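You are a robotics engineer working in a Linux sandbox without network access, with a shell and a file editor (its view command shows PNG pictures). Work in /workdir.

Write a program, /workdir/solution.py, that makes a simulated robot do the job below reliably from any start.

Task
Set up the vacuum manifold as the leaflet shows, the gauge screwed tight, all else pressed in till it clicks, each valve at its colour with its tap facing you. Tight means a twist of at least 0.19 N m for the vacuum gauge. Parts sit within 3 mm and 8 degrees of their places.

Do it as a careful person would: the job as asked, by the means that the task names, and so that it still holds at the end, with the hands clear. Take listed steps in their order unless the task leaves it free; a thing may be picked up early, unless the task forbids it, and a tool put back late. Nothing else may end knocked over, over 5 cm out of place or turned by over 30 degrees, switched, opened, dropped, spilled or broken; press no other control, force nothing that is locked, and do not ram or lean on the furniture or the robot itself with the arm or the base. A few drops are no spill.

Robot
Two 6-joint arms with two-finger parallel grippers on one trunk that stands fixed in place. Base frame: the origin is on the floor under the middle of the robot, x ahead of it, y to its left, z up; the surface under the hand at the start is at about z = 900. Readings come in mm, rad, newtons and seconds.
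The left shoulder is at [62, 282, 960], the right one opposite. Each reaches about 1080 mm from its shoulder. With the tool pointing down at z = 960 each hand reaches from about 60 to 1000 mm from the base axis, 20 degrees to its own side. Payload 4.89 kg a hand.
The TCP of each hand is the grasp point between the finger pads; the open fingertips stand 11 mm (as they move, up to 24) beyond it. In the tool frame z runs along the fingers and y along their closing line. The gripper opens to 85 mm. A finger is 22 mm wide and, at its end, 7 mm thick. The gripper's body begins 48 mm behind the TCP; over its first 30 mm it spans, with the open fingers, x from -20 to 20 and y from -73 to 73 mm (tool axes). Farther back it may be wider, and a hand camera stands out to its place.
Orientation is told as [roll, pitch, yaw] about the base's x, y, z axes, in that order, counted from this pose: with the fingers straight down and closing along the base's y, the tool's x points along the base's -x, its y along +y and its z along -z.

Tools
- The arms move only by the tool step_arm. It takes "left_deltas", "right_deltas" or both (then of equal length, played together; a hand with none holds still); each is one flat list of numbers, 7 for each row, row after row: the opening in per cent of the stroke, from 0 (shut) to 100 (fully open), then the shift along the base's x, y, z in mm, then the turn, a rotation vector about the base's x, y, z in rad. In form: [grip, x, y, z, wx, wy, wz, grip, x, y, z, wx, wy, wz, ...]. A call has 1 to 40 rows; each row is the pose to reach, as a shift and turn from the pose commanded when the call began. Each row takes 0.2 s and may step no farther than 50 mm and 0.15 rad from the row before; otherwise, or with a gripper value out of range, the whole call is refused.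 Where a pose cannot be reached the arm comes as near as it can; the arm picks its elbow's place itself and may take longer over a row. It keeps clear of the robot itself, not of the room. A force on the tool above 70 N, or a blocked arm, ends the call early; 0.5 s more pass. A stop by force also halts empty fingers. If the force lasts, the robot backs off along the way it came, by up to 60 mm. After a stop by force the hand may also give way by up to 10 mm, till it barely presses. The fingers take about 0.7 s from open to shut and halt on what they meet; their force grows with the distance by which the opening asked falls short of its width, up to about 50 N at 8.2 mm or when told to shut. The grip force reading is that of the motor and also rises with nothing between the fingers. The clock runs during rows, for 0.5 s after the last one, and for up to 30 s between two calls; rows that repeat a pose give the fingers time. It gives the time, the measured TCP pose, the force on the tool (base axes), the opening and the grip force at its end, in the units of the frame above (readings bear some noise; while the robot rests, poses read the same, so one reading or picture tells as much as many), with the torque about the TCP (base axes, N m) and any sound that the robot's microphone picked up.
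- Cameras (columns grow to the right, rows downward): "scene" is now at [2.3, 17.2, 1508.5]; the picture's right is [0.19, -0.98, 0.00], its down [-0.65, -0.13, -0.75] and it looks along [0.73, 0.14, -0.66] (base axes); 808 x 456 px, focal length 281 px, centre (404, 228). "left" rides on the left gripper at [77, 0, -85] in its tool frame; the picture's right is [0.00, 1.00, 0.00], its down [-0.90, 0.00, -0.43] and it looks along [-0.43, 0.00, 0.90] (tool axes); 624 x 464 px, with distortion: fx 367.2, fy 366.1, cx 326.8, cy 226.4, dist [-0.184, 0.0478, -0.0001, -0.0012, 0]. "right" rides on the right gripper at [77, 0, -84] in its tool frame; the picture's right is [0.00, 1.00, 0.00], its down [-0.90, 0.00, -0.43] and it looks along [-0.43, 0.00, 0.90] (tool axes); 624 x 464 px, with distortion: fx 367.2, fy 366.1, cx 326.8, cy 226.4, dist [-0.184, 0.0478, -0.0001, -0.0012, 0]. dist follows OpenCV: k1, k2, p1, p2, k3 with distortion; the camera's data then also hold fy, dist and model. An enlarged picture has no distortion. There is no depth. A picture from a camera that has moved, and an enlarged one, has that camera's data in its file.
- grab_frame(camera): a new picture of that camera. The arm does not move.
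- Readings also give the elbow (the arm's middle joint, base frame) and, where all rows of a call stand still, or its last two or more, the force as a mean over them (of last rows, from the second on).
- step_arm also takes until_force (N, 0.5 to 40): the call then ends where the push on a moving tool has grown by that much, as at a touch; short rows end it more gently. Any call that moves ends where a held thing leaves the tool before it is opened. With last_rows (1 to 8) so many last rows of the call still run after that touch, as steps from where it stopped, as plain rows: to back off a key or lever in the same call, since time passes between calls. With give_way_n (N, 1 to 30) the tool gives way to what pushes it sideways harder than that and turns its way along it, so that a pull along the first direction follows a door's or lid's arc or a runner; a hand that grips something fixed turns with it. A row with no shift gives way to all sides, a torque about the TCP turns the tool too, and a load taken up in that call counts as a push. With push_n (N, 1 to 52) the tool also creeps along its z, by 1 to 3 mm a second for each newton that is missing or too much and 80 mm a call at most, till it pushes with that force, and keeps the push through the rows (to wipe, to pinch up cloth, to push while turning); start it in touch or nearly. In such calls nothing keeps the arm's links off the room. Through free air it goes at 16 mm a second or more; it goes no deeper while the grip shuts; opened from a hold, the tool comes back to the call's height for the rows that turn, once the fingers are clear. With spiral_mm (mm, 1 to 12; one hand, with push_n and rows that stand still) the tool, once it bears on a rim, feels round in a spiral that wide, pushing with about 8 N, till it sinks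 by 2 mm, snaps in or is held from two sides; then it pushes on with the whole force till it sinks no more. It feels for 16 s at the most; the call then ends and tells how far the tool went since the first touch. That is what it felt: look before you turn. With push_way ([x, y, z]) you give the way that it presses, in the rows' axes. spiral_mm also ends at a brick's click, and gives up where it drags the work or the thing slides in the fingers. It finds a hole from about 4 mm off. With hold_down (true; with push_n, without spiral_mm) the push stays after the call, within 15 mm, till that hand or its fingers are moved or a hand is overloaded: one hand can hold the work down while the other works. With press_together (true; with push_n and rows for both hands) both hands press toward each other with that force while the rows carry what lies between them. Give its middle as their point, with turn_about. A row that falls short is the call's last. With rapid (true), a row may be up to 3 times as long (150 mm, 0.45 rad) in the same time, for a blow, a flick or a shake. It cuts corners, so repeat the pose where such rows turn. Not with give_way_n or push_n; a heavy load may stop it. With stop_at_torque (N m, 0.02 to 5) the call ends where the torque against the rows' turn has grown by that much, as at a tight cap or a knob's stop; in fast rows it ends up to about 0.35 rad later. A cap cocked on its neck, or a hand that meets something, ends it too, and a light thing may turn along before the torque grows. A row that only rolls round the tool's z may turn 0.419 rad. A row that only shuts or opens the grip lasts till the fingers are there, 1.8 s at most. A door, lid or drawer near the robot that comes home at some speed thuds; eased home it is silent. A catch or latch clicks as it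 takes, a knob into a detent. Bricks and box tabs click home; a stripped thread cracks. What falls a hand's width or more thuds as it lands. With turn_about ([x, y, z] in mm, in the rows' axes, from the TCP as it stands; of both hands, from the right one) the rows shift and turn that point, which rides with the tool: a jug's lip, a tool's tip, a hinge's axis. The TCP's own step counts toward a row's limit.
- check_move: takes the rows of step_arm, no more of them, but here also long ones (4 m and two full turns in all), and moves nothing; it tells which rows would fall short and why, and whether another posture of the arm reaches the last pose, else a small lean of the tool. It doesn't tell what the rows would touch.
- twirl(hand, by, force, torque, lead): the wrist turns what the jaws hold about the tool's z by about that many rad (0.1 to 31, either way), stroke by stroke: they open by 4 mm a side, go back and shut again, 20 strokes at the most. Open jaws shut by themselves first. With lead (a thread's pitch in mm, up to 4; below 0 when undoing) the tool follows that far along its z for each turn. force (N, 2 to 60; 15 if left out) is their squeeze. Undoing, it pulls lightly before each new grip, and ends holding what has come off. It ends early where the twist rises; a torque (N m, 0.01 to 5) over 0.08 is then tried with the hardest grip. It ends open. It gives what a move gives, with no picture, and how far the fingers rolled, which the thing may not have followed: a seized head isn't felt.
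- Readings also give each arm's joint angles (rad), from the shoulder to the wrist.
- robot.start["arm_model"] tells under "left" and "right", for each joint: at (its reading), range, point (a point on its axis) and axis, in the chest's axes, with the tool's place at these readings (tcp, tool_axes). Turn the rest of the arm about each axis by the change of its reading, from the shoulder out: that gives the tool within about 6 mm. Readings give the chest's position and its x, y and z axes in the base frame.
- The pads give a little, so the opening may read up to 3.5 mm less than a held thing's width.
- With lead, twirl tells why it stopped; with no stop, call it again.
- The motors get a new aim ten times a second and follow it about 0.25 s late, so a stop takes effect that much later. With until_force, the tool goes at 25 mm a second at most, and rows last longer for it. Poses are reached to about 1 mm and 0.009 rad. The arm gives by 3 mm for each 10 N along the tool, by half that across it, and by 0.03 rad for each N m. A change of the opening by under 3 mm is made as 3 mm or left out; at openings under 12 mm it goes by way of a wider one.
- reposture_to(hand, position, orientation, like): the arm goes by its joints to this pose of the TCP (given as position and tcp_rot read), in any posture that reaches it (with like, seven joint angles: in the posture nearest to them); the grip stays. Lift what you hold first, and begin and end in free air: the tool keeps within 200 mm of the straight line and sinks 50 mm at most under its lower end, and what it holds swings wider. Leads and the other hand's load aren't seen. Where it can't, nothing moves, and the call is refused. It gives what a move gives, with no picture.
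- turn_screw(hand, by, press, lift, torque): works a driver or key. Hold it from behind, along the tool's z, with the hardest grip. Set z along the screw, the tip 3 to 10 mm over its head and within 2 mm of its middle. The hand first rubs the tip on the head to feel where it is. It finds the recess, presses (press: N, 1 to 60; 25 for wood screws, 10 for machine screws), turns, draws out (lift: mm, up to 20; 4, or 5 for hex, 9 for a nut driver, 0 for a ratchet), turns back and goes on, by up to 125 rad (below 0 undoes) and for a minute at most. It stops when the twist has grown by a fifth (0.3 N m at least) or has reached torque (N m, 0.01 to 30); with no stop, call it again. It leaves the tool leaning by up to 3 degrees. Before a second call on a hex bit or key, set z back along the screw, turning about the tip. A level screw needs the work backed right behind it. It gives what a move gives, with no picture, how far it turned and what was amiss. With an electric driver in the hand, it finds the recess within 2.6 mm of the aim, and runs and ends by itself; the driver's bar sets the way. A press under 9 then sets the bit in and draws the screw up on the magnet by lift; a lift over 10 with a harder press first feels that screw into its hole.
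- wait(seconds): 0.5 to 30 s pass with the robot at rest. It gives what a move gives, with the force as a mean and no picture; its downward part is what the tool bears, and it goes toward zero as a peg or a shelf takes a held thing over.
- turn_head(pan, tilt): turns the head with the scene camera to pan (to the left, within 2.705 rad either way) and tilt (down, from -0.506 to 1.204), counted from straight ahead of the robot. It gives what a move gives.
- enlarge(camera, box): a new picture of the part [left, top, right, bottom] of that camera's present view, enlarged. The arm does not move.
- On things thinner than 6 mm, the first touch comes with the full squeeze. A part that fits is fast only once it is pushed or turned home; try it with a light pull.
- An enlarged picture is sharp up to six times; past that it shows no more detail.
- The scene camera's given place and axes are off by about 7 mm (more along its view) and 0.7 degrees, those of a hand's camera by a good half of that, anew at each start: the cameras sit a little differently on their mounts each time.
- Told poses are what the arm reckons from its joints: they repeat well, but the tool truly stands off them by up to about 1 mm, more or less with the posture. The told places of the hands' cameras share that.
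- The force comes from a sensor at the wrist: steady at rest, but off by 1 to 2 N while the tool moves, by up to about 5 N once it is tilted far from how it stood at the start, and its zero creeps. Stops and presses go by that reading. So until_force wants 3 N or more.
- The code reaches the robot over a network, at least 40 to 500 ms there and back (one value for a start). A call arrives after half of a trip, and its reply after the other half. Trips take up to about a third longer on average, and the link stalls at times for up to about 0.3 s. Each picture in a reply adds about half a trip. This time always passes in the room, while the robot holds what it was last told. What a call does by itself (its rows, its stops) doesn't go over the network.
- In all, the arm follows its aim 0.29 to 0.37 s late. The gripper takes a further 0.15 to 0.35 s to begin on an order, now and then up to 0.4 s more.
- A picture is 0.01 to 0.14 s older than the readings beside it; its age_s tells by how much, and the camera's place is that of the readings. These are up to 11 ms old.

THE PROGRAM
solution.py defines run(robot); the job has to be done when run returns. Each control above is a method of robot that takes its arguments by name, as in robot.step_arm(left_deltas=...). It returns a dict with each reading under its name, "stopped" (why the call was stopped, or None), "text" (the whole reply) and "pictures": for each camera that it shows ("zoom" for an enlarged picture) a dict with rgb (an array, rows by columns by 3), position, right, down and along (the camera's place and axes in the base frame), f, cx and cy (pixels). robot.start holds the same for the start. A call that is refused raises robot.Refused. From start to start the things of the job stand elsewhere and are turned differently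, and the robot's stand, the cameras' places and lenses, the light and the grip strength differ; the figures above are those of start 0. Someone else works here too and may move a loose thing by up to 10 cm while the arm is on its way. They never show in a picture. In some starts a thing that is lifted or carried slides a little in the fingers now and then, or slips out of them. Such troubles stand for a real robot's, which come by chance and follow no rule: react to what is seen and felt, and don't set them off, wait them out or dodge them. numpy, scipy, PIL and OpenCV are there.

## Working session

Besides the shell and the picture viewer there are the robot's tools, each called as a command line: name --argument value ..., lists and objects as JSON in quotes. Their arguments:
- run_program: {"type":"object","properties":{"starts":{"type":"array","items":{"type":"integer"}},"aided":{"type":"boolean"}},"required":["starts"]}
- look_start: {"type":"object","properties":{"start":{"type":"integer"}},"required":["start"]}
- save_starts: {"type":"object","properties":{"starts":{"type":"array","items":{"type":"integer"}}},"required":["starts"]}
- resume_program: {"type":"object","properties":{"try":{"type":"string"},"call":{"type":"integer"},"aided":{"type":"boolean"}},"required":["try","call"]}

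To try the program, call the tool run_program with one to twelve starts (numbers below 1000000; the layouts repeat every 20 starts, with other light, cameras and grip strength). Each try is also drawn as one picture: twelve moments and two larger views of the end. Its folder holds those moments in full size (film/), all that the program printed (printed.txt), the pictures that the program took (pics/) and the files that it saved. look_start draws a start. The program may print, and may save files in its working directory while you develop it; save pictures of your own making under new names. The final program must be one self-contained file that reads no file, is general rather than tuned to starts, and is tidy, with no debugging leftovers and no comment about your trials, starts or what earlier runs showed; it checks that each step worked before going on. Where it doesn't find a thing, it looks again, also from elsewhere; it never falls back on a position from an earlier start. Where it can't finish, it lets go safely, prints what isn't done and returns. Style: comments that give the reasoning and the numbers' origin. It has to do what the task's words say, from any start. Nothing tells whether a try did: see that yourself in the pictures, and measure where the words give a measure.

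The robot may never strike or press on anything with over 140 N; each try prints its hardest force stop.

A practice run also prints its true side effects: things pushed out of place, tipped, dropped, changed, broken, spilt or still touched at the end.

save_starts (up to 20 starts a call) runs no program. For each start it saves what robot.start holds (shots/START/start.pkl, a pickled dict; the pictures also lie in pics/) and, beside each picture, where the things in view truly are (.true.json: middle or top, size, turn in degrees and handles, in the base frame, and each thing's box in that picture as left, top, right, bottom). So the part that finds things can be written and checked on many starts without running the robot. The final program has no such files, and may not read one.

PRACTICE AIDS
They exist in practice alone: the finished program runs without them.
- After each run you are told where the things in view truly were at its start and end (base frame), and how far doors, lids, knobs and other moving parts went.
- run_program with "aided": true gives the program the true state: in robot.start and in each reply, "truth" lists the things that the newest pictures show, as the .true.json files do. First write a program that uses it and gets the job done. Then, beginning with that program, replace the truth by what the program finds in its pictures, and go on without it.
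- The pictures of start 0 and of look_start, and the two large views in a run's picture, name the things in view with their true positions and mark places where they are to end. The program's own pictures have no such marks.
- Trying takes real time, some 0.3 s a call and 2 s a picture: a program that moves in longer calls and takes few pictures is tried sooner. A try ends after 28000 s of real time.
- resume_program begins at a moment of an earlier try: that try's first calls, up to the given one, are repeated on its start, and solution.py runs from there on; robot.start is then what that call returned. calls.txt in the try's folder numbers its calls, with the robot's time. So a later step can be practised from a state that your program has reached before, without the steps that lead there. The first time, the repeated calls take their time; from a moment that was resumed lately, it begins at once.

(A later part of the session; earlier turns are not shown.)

```bash
cd /workdir && ls . src dev && cat src/10_geom.py src/20_shapes.py
```

```text
.:
dev
pics
runs
shots
solution.py
src
start0
v

dev:
base0.py
build.py
d1.py
e1.py
e2.py
e3.py
e4.py
e5.py
e6.py
e7.py
lib.py
mont.py

src:
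10_geom.py
20_shapes.py
25_things.py
30_view.py
40_arm.py
50_bench.py
import collections
import itertools
import math

import cv2
import numpy as np
from scipy.spatial.transform import Rotation

# ---------------------------------------------------------------------------
# Geometry.  A pose is a 4 x 4 matrix; lengths are mm, angles rad.
# ---------------------------------------------------------------------------
X, Y, Z = np.eye(3)
DOWN = np.diag([-1.0, 1.0, -1.0])  # the tool's axes at roll = pitch = yaw = 0


def vec(*values):
    return np.array(values, float)


def norm(v):
    return np.linalg.norm(v, axis=-1)


def unit(v):
    return v / np.maximum(norm(v), 1e-9)[..., None]


def rot(v):
    """Rotation matrix of a rotation vector."""
    return cv2.Rodrigues(np.array(v, float))[0]


def rotvec(R):
    return Rotation.from_matrix(R).as_rotvec()


def angle(a, b):
    return math.acos(np.clip(unit(a) @ unit(b), -1.0, 1.0))


def wrap(a):
    return (a + math.pi) % (2 * math.pi) - math.pi


def heading(v):
    return math.atan2(v[1], v[0])


def pose(R=np.eye(3), p=(0, 0, 0)):
    T = np.eye(4)
    T[:3, :3], T[:3, 3] = R, p
    return T


def shift(*p):
    return pose(p=np.ravel(p))


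def turn(v):
    return pose(rot(v))


def inv(T):
    return pose(T[:3, :3].T, -T[:3, :3].T @ T[:3, 3])


def apply(T, points):
    return np.asarray(points, float) @ T[:3, :3].T + T[:3, 3]


def step6(x):
    """The small pose change with shift x[:3] and rotation vector x[3:6]."""
    return pose(rot(x[3:6]), x[:3])


def nudged(T, x):
    """T shifted by x[:3] and turned by x[3:6] about its own origin, in the outer axes."""
    return pose(rot(x[3:6]) @ T[:3, :3], T[:3, 3] + x[:3])


def axes_from(z, x):
    """Axes with this z, and x as near to the given one as it can be."""
    z = unit(z)
    x = unit(x - z * (x @ z))
    return np.stack([x, np.cross(z, x), z], 1)


def spread(a, b, gap):
    """Evenly spaced values inside a..b, about `gap` apart."""
    n = max(1, round(abs(b - a) / gap))
    return a + (b - a) * (np.arange(n) + 0.5) / n


def grid(reach, gap):
    """Shifts `gap` apart, up to `reach` (one value for each axis) either way."""
    steps = [gap * np.arange(-round(r / gap), round(r / gap) + 1) for r in reach]
    return np.stack(np.meshgrid(*steps), -1).reshape(-1, 3)
# ---------------------------------------------------------------------------
# Shapes.  Each gives the edges that it shows to an eye (points and their
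# tangents), and tells which lines of sight it blocks.  Those with a colour
# also have a `core`: points at which a picture should show that colour.
# ---------------------------------------------------------------------------
SKIN = 0.2  # solids are shrunk by this, so that they don't hide their own edges


def slab(start, way, low, high):
    """Interval of t in which start + t * way lies between low and high."""
    way = np.where(np.abs(way) < 1e-9, 1e-9, way)
    a, b = (low - start) / way, (high - start) / way
    return np.minimum(a, b), np.maximum(a, b)


def between(a, b, gap):
    return a + spread(0, 1, gap / max(norm(b - a), 1e-6))[:, None] * (b - a)


class Line:
    """A straight edge."""
    colour = None

    def __init__(self, a, b):
        self.a, self.b = vec(*a), vec(*b)

    def edges(self, eye, gap):
        points = between(self.a, self.b, gap)
        return points, np.tile(unit(self.b - self.a), (len(points), 1))


class Ring(Line):
    """A circle on a face: a hole's rim or a printed dot."""

    def __init__(self, centre, radius, colour=None, axis=Z):
        self.centre, self.radius, self.colour = vec(*centre), radius, colour
        self.u, self.v = np.roll(axis, 1), np.roll(axis, 2)
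        self.core = self.centre + 0.6 * radius * np.array([self.u, self.v, -self.u, -self.v])

    def edges(self, eye, gap):
        a = spread(0, 2 * math.pi, min(gap / self.radius, 0.5))[:, None]
        out = np.cos(a) * self.u + np.sin(a) * self.v
        return self.centre + self.radius * out, np.cos(a) * self.v - np.sin(a) * self.u


class Rod:
    """A cylinder or cone from `low` to `high` along an axis through `at`."""

    def __init__(self, low, high, radius, top_radius=None, colour=None, axis=Z, at=(0, 0, 0),
                 rims=(0, 1)):
        self.low, self.high, self.axis, self.at = low, high, axis, vec(*at)
        self.radii, self.colour = (radius, top_radius or radius), colour
        self.ends = [Ring(self.at + h * axis, r, axis=axis) for h, r in zip((low, high), self.radii)]
        self.rims = [self.ends[i] for i in rims]
        self.core = between(self.ends[0].centre, self.ends[1].centre, 3)

    def edges(self, eye, gap):
        found = [ring.edges(eye, gap) for ring in self.rims]
        (r0, r1), length = self.radii, self.high - self.low
        height = (eye - self.at) @ self.axis
        out = eye - self.at - height * self.axis
        # The outline runs where the line of sight grazes the side.
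        cos = (r0 + (r1 - r0) * (height - self.low) / length) / max(norm(out), 1e-6)
        if abs(cos) < 0.9:
            out = unit(out)
            across = math.sqrt(1 - cos * cos) * np.cross(self.axis, out)
            for side in (cos * out + across, cos * out - across):
                found.append(Line(self.ends[0].centre + r0 * side,
                                  self.ends[1].centre + r1 * side).edges(eye, gap))
        return join(found)

    def blocks(self, points, eye):
        start, way = points - self.at, eye - points
        h, dh = start @ self.axis, way @ self.axis
        t0, t1 = slab(h, dh, self.low + SKIN, self.high - SKIN)
        a = np.maximum((way * way).sum(1) - dh * dh, 1e-9)
        b = (start * way).sum(1) - h * dh
        c = (start * start).sum(1) - h * h - (min(self.radii) - SKIN) ** 2
        root = np.sqrt(np.maximum(b * b - a * c, 0))
        return np.maximum(np.maximum(t0, (-b - root) / a), 0) < np.minimum(t1, (-b + root) / a)

    def hull(self, gap):
        return np.concatenate([ring.edges(None, gap)[0] for ring in self.ends])

    def distance(self, points):
        h = (points - self.at) @ self.axis
        out = np.stack([norm(points - self.at - h[..., None] * self.axis) - max(self.radii),
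                        np.maximum(self.low - h, h - self.high)], -1)
        return norm(np.maximum(out, 0)) + np.minimum(out.max(-1), 0)


class Block:
    """A box between two corners, with its edges rounded off by `bevel`."""

    def __init__(self, low, high, bevel=0.0, colour=None, drawn=True):
        self.low, self.high = np.minimum(low, high) * 1.0, np.maximum(low, high) * 1.0
        self.bevel, self.colour, self.drawn = bevel, colour, drawn
        inset = (self.high - self.low).min() / 2
        self.core = between(self.low + inset, self.high - inset, 0.9 * inset)

    def edges(self, eye, gap):
        found = []
        low, high = self.low + self.bevel, self.high - self.bevel
        for k, si, sj in itertools.product(range(3 * self.drawn), (-1, 1), (-1, 1)):
            i, j = (k + 1) % 3, (k + 2) % 3
            a = low.copy()
            a[i], a[j] = high[i] if si > 0 else low[i], high[j] if sj > 0 else low[j]
            facing_i, facing_j = si * (eye[i] - a[i]), sj * (eye[j] - a[j])
            if facing_i * facing_j < 0:  # on the outline: graze the rounding
                graze = self.bevel / math.hypot(facing_i, facing_j)
                a[i] += si * graze * abs(facing_j)
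                a[j] += sj * graze * abs(facing_i)
            elif self.bevel or facing_i < 0:  # a rounded crease is too soft to place
                continue
            b = a.copy()
            b[k] = high[k]
            found.append(Line(a, b).edges(eye, gap))
        return join(found)

    def blocks(self, points, eye):
        inset = SKIN + 0.3 * self.bevel
        t0, t1 = slab(points, eye - points, self.low + inset, self.high - inset)
        return np.maximum(t0.max(1), 0) < np.minimum(t1.min(1), 1)

    def hull(self, gap):
        corners = np.array(list(itertools.product(*zip(self.low, self.high))))
        return np.concatenate([corners] + [between(a, b, gap) for a, b in
                                           itertools.combinations(corners, 2) if (a != b).sum() == 1])

    def distance(self, points):
        out = np.maximum(self.low - points, points - self.high)
        return norm(np.maximum(out, 0)) + np.minimum(out.max(-1), 0)


def join(pieces):
    pieces = pieces or [(np.zeros((0, 3)), np.zeros((0, 3)))]
    return tuple(np.concatenate(column) for column in zip(*pieces))


def solids(shapes):
    return [shape for shape in shapes if not isinstance(shape, Line)]


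def hull(shapes, gap):
    """Points along the edges of these shapes."""
    return np.concatenate([shape.hull(gap) for shape in solids(shapes)])


def hidden(shapes, points, eye):
    covered = np.zeros(len(points), bool)
    for shape in solids(shapes):
        covered |= shape.blocks(points, eye)
    return covered


def outline(shapes, eye, gap):
    """The edges of these shapes that an eye (in their frame) can see."""
    points, tangents = join([shape.edges(eye, gap) for shape in shapes])
    seen = ~hidden(shapes, points, eye)
    return points[seen], tangents[seen]


def patches(shapes, eye):
    """For each colour, the points at which an eye should see it."""
    found = {}
    for colour in dict.fromkeys(shape.colour for shape in shapes if shape.colour):
        points = np.concatenate([shape.core for shape in shapes if shape.colour == colour])
        found[colour] = points[~hidden([s for s in shapes if s.colour != colour], points, eye)]
    return found
```

```bash
cd /workdir && cat src/25_things.py src/30_view.py
```

```text
# ---------------------------------------------------------------------------
# The things of the job.  Sizes come from fitting these shapes to close-ups.
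# ---------------------------------------------------------------------------
# The leaflet's order of the ports, from the end away from the gauge.
PORT_COLOURS = ("red", "yellow", "black", "green", "blue", "black")

# Manifold: the origin is the middle of the row of ports, at their tops; x points
# away from the side with the dots, which is the side that faces the robot.
PORTS = [vec(0, 100 - 40 * i, 0) for i in range(6)]
BOSS = vec(0, -149, 0)
MANIFOLD_HEIGHT = 60
MANIFOLD = ([Rod(-12, 0, 7.5, at=p, rims=(1,)) for p in PORTS] + [Ring(p, 4.56) for p in PORTS]
            + [Ring(p + (-21, 0, -11.8), 6.45, c) for p, c in zip(PORTS, PORT_COLOURS)]
            + [Rod(-12, 0, 10.4, at=BOSS, rims=(1,)), Ring(BOSS, 6.66)])

# A way to take a part: the point between the pads and their closing line (None for
# any line across the axis), the width there, a cost against better ways, and where
# on the pads the point may lie: off their middle, and up from their ends.
Hold = collections.namedtuple("Hold", "point line width cost offsets depths",
                              defaults=(0.0, (0, -3.5, 3.5, -7, 7), (5.5, 4.0, 2.5)))


class Part:
    """A kind of part.  Its origin is at its shoulder, with z up; the tip (or the
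    gauge's thread) reaches 9 mm below that."""

    def __init__(self, name, shapes, length, colour=None, mark=None, holds=(), rests=()):
        self.name, self.shapes, self.length, self.holds = name, shapes, length, holds
        self.colour, self.mark = colour, mark  # its telling colour, and the middle of that
        self.hull = hull(shapes, 3)
        self.rests = rests  # the ways it may lie or stand

    def foot(self, T):
        """Height of what it rests on; upright, its tip is in a hole."""
        return T[2, 3] if T[2, 2] > 0.9 else apply(T, self.hull)[:, 2].min()

    def middle(self, T):
        return apply(T, (0, 0, (self.length - TIP) / 2))


TIP = 9
YAWS = np.radians(np.arange(0, 360, 15))


def lying(rolls, tilts):
    return [rot(yaw * Z) @ rot(math.radians(90 - tilt) * Y) @ rot(math.radians(90 + roll) * Z)
            for yaw in YAWS for roll in rolls for tilt in tilts]


def tip(colour):
    return Rod(-TIP, 0, 2.66, 2.97, colour, rims=(0,))


def valve(colour):
    """The tap points along x.  Lying flat, a valve rests on one end of the handle,
    with the tap 15 degrees above level; on a rim it takes other rolls and tilts."""
    shapes = [tip("white"), Rod(0, 32, 7, colour="white"), Ring((0, 0, 32), 4.65),
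              Rod(-9, -5.5, 4.8, colour=colour, axis=X, at=(0, 0, 11), rims=(0,)),
              Rod(5.5, 12, 4.8, colour=colour, axis=X, at=(0, 0, 11), rims=()),
              Block((12, -11, 7.5), (18, 11, 14.5), 1.0, colour)]
    holds = [Hold((0, 0, 28.5), None, 14), Hold((0, 0, 11.5), Z, 41, 1.0),
             Hold((4.5, 0, 11), X, 27, 1.5), Hold((0, 0, -5.5), None, 5.6, 1.5)]
    return Part(f"{colour} valve", shapes, 32, colour, vec(13, 0, 11), holds,
                lying((-10, 15, 50, 90, 130, 165, 190), (0, -18, 18)) + [rot(yaw * Z) for yaw in YAWS])


VALVES = {colour: valve(colour) for colour in PORT_COLOURS if colour != "black"}
STOPPER = Part("stopper", [tip("black"), Rod(0, 16, 6.9, colour="black"),
                           Rod(16, 18, 6.9, 5.3, rims=(1,))], 18, "black", vec(0, 0, 7),
               [Hold((0, 0, 8), None, 13.8), Hold((0, 0, 4.5), Z, 27, 1.0),
                Hold((0, 0, -5.5), None, 5.6, 1.5)],
               lying((0,), (0, -20, 20)) + [np.eye(3), DOWN])
COLUMN = Part("column", [Rod(0, 58, 9, rims=(0,)), Ring((0, 0, 60), 11.1), Ring((0, 0, 60), 8.2)], 60)
GAUGE = Part("gauge", [Rod(7, 33, 23.8, rims=(0,)), Ring((0, 0, 34), 21, "white")], 34)


def frame(*corners, inset=0.0):
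    """Lines round a polygon, each ending `inset` short of its corners."""
    corners = np.array(corners, float)
    return [Line(a + inset * unit(b - a), b - inset * unit(b - a))
            for a, b in zip(corners, np.roll(corners, 1, 0))]


# What is only in the way.  The origins of these lie on the tray's floor, but the
# leaflet's: it is an A3 board that leans back by 30 degrees from its lower right corner.
TRAY_FLOOR = 4  # above the bench
TRAY = (frame((150, 420, 4), (150, -420, 4), (-150, -420, 4), (-150, 420, 4), inset=18)
        + [Ring((x, y, 0), 0.1, "tray") for x in (-120, 120) for y in (-380, -200, 200, 380)])
HOLDER = ([Block((-55, -75, 0), (55, 75, 16))]
          + [Ring((x, y, 16), 3.4) for x in (-35, 35) for y in (-55, 0, 55)])
RACK = [Block((-55, -80, 0), (55, 80, 34))]
LEAFLET = frame((0, 0, 0), (0, 420, 0), (150, 420, 260), (150, 0, 260))


def fingertips(width):
    """How far the fingertips stand beyond the TCP: each finger swings on a 57.5 mm
    link, which stands 37 mm out and 44 mm ahead when the hand is open."""
    return 11 + math.sqrt(57.5 ** 2 - (37 - (STROKE - width) / 2) ** 2) - 44


def pads(width):
    """The edges of the two pads that the hand's camera sees best (tool frame)."""
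    end, lines = fingertips(width), []
    for side in (-1, 1):
        for a, b in (((-11, 0, -34), (-11, 0, -5)), ((11, 6.6, -35), (11, 6.6, -5)),
                     ((10.4, .7, -2.6), (10.4, 5.6, -2.6)), ((11, 2.2, -37.4), (11, 6.2, -37.4))):
            lines.append(Line(*[(x, side * (width / 2 + y), end + z) for x, y, z in (a, b)]))
    return lines


def fingers(width):
    """Boxes round both fingers: pad, its back, and the two links above it."""
    end, inner = fingertips(width), width / 2
    return [Block((-x, side * y0, z0), (x, side * y1, z1)) for side in (-1, 1)
            for x, y0, y1, z0, z1 in ((11, inner, inner + 7, end - 38, end),
                                      (7.5, inner + 7, inner + 15, end - 38, end - 6),
                                      (14, inner + 3, inner + 31, end - 62, end - 36),
                                      (20, 0, max(64, inner + 31), -90, min(end - 62, -45)))]




# ---------------------------------------------------------------------------
# Pictures, and fitting shapes to their edges.
# ---------------------------------------------------------------------------
# Brightness and two colour differences; the colour ones count more, as they
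# mark a part's border but not a shadow's.
CHANNELS = np.array([[0.33, 0.34, 0.33], [1.0, 0.0, -1.0], [-0.6, 1.2, -0.6]], np.float32)


# Bounds on log(red / green), log(blue / green) and brightness, with the bench's
# white as 1.  They lie half way between the things' measured colours.
COLOURS = {
    "red": ((0.55, 9), (-0.6, 0.5), (0.1, 9)),
    "yellow": ((-0.05, 0.5), (-9, -0.6), (0.1, 9)),
    "green": ((-9, -0.4), (-9, -0.2), (0.05, 9)),
    "blue": ((-9, -0.15), (0.4, 9), (0.15, 9)),
    "black": ((-0.14, 0.2), (-0.2, 0.13), (-9, 0.42)),
    "white": ((-0.15, 0.2), (-0.3, 0.12), (0.45, 9)),
    "tray": ((-0.45, -0.13), (0.09, 0.36), (0.15, 0.8)),
}


def colour_map(rgb, colour):
    """How well (0 to 1) pixels, divided by the bench's white, show a colour."""
    r, g, b = np.moveaxis(np.log(rgb + 0.02), -1, 0)  # 0.02 keeps dark grain out
    match = 1.0
    for value, (low, high) in zip((r - g, b - g, rgb.max(-1)), COLOURS[colour]):
        match = match * np.clip(0.5 + np.minimum(value - low, high - value) / 0.1, 0, 1)
    return match


def bench_white(rgb):
    """The colour of the bench top: the bright part of a picture that is full of it."""
    pixels = rgb[::4, ::4].reshape(-1, 3).astype(np.float32)
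    order = np.argsort(pixels.sum(1))
    return np.median(pixels[order[len(order) * 6 // 10:len(order) * 9 // 10]], 0)


class View:
    """An undistorted picture with its camera's pose, and the bench's colour in it."""

    def __init__(self, picture, camera, white):
        self.camera, self.white = camera, white
        self.f = picture["f"]
        self.centre = vec(picture["cx"], picture["cy"]) - 0.5  # pixel middles
        self.rgb = cv2.GaussianBlur(picture["rgb"].astype(np.float32), (0, 0), 0.8)
        self.size = vec(*self.rgb.shape[1::-1])
        self.screens = []  # (pose, shapes) of what may hide things

    def pixels(self, points):
        """Pixels of points in the camera's frame."""
        return self.centre + self.f * points[..., :2] / np.maximum(points[..., 2:], 1.0)

    def project(self, points):
        return self.pixels(apply(inv(self.camera), points))

    def ray(self, pixels):
        flat = (np.asarray(pixels, float) - self.centre) / self.f
        return np.concatenate([flat, np.ones_like(flat[..., :1])], -1) @ self.camera[:3, :3].T

    def at_height(self, pixels, z):
        ray, eye = self.ray(pixels), self.camera[:3, 3]
        return eye + ray * (z - eye[2]) / np.minimum(ray[..., 2:], -1e-3)

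    def shows(self, points, margin=3):
        """Which points (camera frame) lie in the picture with nothing in front."""
        pixels = self.pixels(points)
        seen = ((pixels > margin) & (pixels < self.size - margin)).all(1) & (points[:, 2] > 20)
        for place, shapes in self.screens:
            back = inv(place) @ self.camera
            seen &= ~hidden(shapes, apply(back, points), back[:3, 3])
        return seen

    def colours(self, pixels):
        flat = pixels.reshape(-1, pixels.shape[-2], 2).astype(np.float32)
        values = cv2.remap(self.rgb, flat, None, cv2.INTER_LINEAR, borderMode=cv2.BORDER_REPLICATE)
        return values.reshape(pixels.shape[:-1] + (3,))

    def blobs(self, colour, z, smallest, largest):
        """Middles (pixels) of the patches of a colour whose area in mm2, if they lie at
        height z, is in this range; the largest first."""
        mask = (colour_map(self.rgb / self.white, colour) > 0.5).astype(np.uint8)
        _, _, stats, middles = cv2.connectedComponentsWithStats(mask)
        depth = apply(inv(self.camera), self.at_height(middles, z))[:, 2]
        areas = stats[:, cv2.CC_STAT_AREA] * (depth / self.f) ** 2
        return [middles[i] for i in np.argsort(-areas) if i and smallest < areas[i] < largest]


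def match_edges(view, shapes, place, reach, gap):
    """Search across each visible edge of the shapes (posed in the camera's frame)
    for the picture's edge, up to `reach` mm away.  Gives the model points, the
    edge normals, the pixels found, the edges' strength (0 to 1) and mm per pixel."""
    points, tangents = outline(shapes, inv(place)[:3, 3], gap)
    seen = view.shows(apply(place, points))
    points, tangents = points[seen], tangents[seen]
    if len(points) < 4:
        return None
    local = apply(place, points)
    pixels = view.pixels(local)
    along = unit(view.pixels(apply(place, points + 0.1 * tangents)) - pixels)
    normals = along[:, ::-1] * (1, -1)
    scale = np.median(local[:, 2]) / view.f
    span = max(reach / scale, 2.5)
    stride = max(1.0, span / 12)
    offsets = stride * np.arange(-math.ceil(span / stride) - 2, math.ceil(span / stride) + 3)
    line = pixels[:, None] + normals[:, None] * offsets[:, None]
    # Three parallel profiles: their mean has less grain, and their difference
    # gives away edges that cross the model's instead of following it.
    side = along[:, None] * 1.5 * stride
    left, middle, right = (view.colours(line + k * side) @ CHANNELS.T for k in (-1, 0, 1))
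    profile = (left + middle + right) / 3
    light = profile[..., 0].mean(1, keepdims=True) + 25
    across = norm(profile[:, 2:] - profile[:, :-2]) / light
    crossing = norm(right - left)[:, 1:-1] / light / 1.5
    inner = across[:, 1:-1]
    clean = np.maximum(inner - crossing[:, 1:-1], 0)
    strength = clean ** 2 / (clean ** 2 + 0.05 ** 2)
    peaks = (inner >= across[:, :-2]) & (inner >= across[:, 2:])
    merit = peaks * strength * clean ** 0.3 * np.exp(-(offsets[2:-2] / span) ** 2)
    rows, best = np.arange(len(points)), merit.argmax(1)
    a, b, c = (across[rows, best + k] for k in range(3))
    fine = np.clip(0.5 * (a - c) / np.minimum(a - 2 * b + c, -1e-6), -0.5, 0.5)
    found = pixels + normals * (offsets[best + 2] + fine * stride)[:, None]
    return points, normals, found, (strength * peaks)[rows, best], scale


def fit(sights, start, prior, reaches, gap=1.2):
    """Adjust parameters till the models' edges lie on the pictures' edges.

    sights: (view, shapes, function from parameters to pose in the camera's frame).
    prior: function from parameters to residuals in standard deviations.
    Gives the parameters and, for each sight, the share of edges that match."""
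    x, tiny = np.array(start, float), 1e-4
    for reach in reaches:
        trials = [x] + list(x + tiny * np.eye(len(x)))
        columns, weights, tolerances = [], [], []
        for view, shapes, place in sights:
            match = match_edges(view, shapes, place(x), reach, gap)
            if match:
                points, normals, found, strength, scale = match
                columns.append([((view.pixels(apply(place(t), points)) - found) * normals).sum(1)
                                * scale for t in trials])
                # Errors of neighbouring edge points aren't independent; 0.15 mm plus
                # half a pixel each gives the priors their due.
                weights.append(strength / (0.15 + 0.5 * scale) ** 2)
                tolerances.append(np.full(len(points), max(0.3 * reach, 0.6 * scale)))
        if not columns:
            break
        errors, weight, tolerance = (np.concatenate(v, -1) for v in (columns, weights, tolerances))
        beliefs = np.array([prior(t) for t in trials])
        J, K = (errors[1:] - errors[0]).T / tiny, (beliefs[1:] - beliefs[0]).T / tiny
        change = np.zeros(len(x))
        for _ in range(4):  # reweighting drops the edges that belong to something else
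            w = weight / (1 + ((errors[0] + J @ change) / tolerance) ** 2) ** 2
            change = -np.linalg.solve(J.T @ (J * w[:, None]) + K.T @ K + 1e-3 * np.eye(len(x)),
                                      J.T @ (w * errors[0]) + K.T @ beliefs[0])
        x = x + change
    return x, [agreement(view, shapes, place(x), gap) for view, shapes, place in sights]


def agreement(view, shapes, place, gap=1.2):
    """Share of the model's visible edges that have a picture edge right at them, less
    where the colours are wrong.  True fits give 0.5 to 0.9, false ones up to 0.3."""
    match = match_edges(view, shapes, place, 0.6, gap)
    if not match:
        return 0.0
    points, normals, found, strength, scale = match
    miss = ((view.pixels(apply(place, points)) - found) * normals).sum(1) * scale
    paint = [colour_map(view.colours(view.pixels(points)) / view.white, colour).mean()
             for colour, points in painted(view, shapes, place)]
    return float(np.mean(strength * np.exp(-(miss / (0.25 + 0.7 * scale)) ** 2))
                 * (0.25 + 0.75 * np.mean(paint or 1)))


def painted(view, shapes, place, margin=3):
    """Each colour that should show, with its points in the camera's frame."""
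    for colour, points in patches(shapes, inv(place)[:3, 3]).items():
        points = apply(place, points)
        points = points[view.shows(points, margin)]
        if len(points):
            yield colour, points
def refine(view, shapes, guess, slack, reach, gap=1.0, belief=lambda T: []):
    """How well shapes fit a view at their best pose near a guess, and that pose.
    `slack` is how far off the guess may be: three shifts and three turns.
    `belief` gives more that is known of a pose, in standard deviations."""
    x, scores = fit([(view, shapes, lambda x: inv(view.camera) @ nudged(guess, x))], np.zeros(6),
                    lambda x: np.r_[x / slack, belief(nudged(guess, x))],
                    np.geomspace(reach, 0.5, 7), gap)
    return scores[0], nudged(guess, x)


def best_of(results):
    return max(results, key=lambda result: result[0], default=(0.0, None))


def edge_maps(image):
    """For eight directions, how clear an edge (0 to 1) runs across each pixel."""
    channels = image @ CHANNELS.T
    light = cv2.blur(channels[..., 0], (7, 7)) + 25
    gx, gy = (cv2.Sobel(channels, cv2.CV_32F, *order) / 4 for order in ((1, 0), (0, 1)))
    maps = []
    for a in np.arange(8) * math.pi / 8:
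        cos, sin = math.cos(a), math.sin(a)
        clean = np.maximum(norm(cos * gx + sin * gy) - 1.5 * norm(cos * gy - sin * gx), 0) / light
        maps.append(clean ** 2 / (clean ** 2 + 0.08 ** 2))
    return np.array(maps)


def search(view, shapes, poses, shifts, tolerance, gap=None):
    """Try each pose with each shift.  Gives (score, pose) for each pose's best
    shift, best first.  Edges count when they are within about `tolerance` mm."""
    eye = inv(view.camera)
    depth = np.median([apply(eye, T[:3, 3])[2] for T in poses])
    shrink = min(1.0, depth / view.f / tolerance)
    small = cv2.resize(view.rgb, None, fx=shrink, fy=shrink, interpolation=cv2.INTER_AREA)
    colours = list(dict.fromkeys(shape.colour for shape in shapes if shape.colour))
    maps = list(edge_maps(small)) + [colour_map(small / view.white, c) for c in colours]
    maps = np.pad(np.array(maps), ((0, 0), (1, 1), (1, 1)))  # nothing counts outside the picture
    moves, ranked = (shifts @ eye[:3, :3].T).astype(np.float32), []

    def mean(layers, points):
        pixels = (view.pixels(points.astype(np.float32) + moves[:, None]) + 0.5) * shrink + 1
        u, v = (np.clip(pixels[..., k], 0, maps.shape[2 - k] - 1).astype(int) for k in (0, 1))
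        return maps[layers, v, u].mean(1)

    for T in poses:
        place = eye @ T
        points, tangents = outline(shapes, inv(place)[:3, 3], gap or 1.5 * tolerance)
        seen = view.shows(apply(place, points), margin=-1e6)
        if seen.sum() < 6:
            continue
        points, tangents = apply(place, points[seen]), tangents[seen] @ place[:3, :3].T
        along = view.pixels(points + 0.1 * tangents) - view.pixels(points)
        directions = np.round(np.arctan2(along[:, 0], -along[:, 1]) * 8 / math.pi).astype(int) % 8
        paint = [mean(8 + colours.index(c), p) for c, p in painted(view, shapes, place, -1e6)]
        score = mean(directions, points) * (0.25 + 0.75 * np.mean(paint or [1], 0))
        ranked.append((float(score.max()), shift(shifts[score.argmax()]) @ T))
    return sorted(ranked, key=lambda entry: -entry[0])
```

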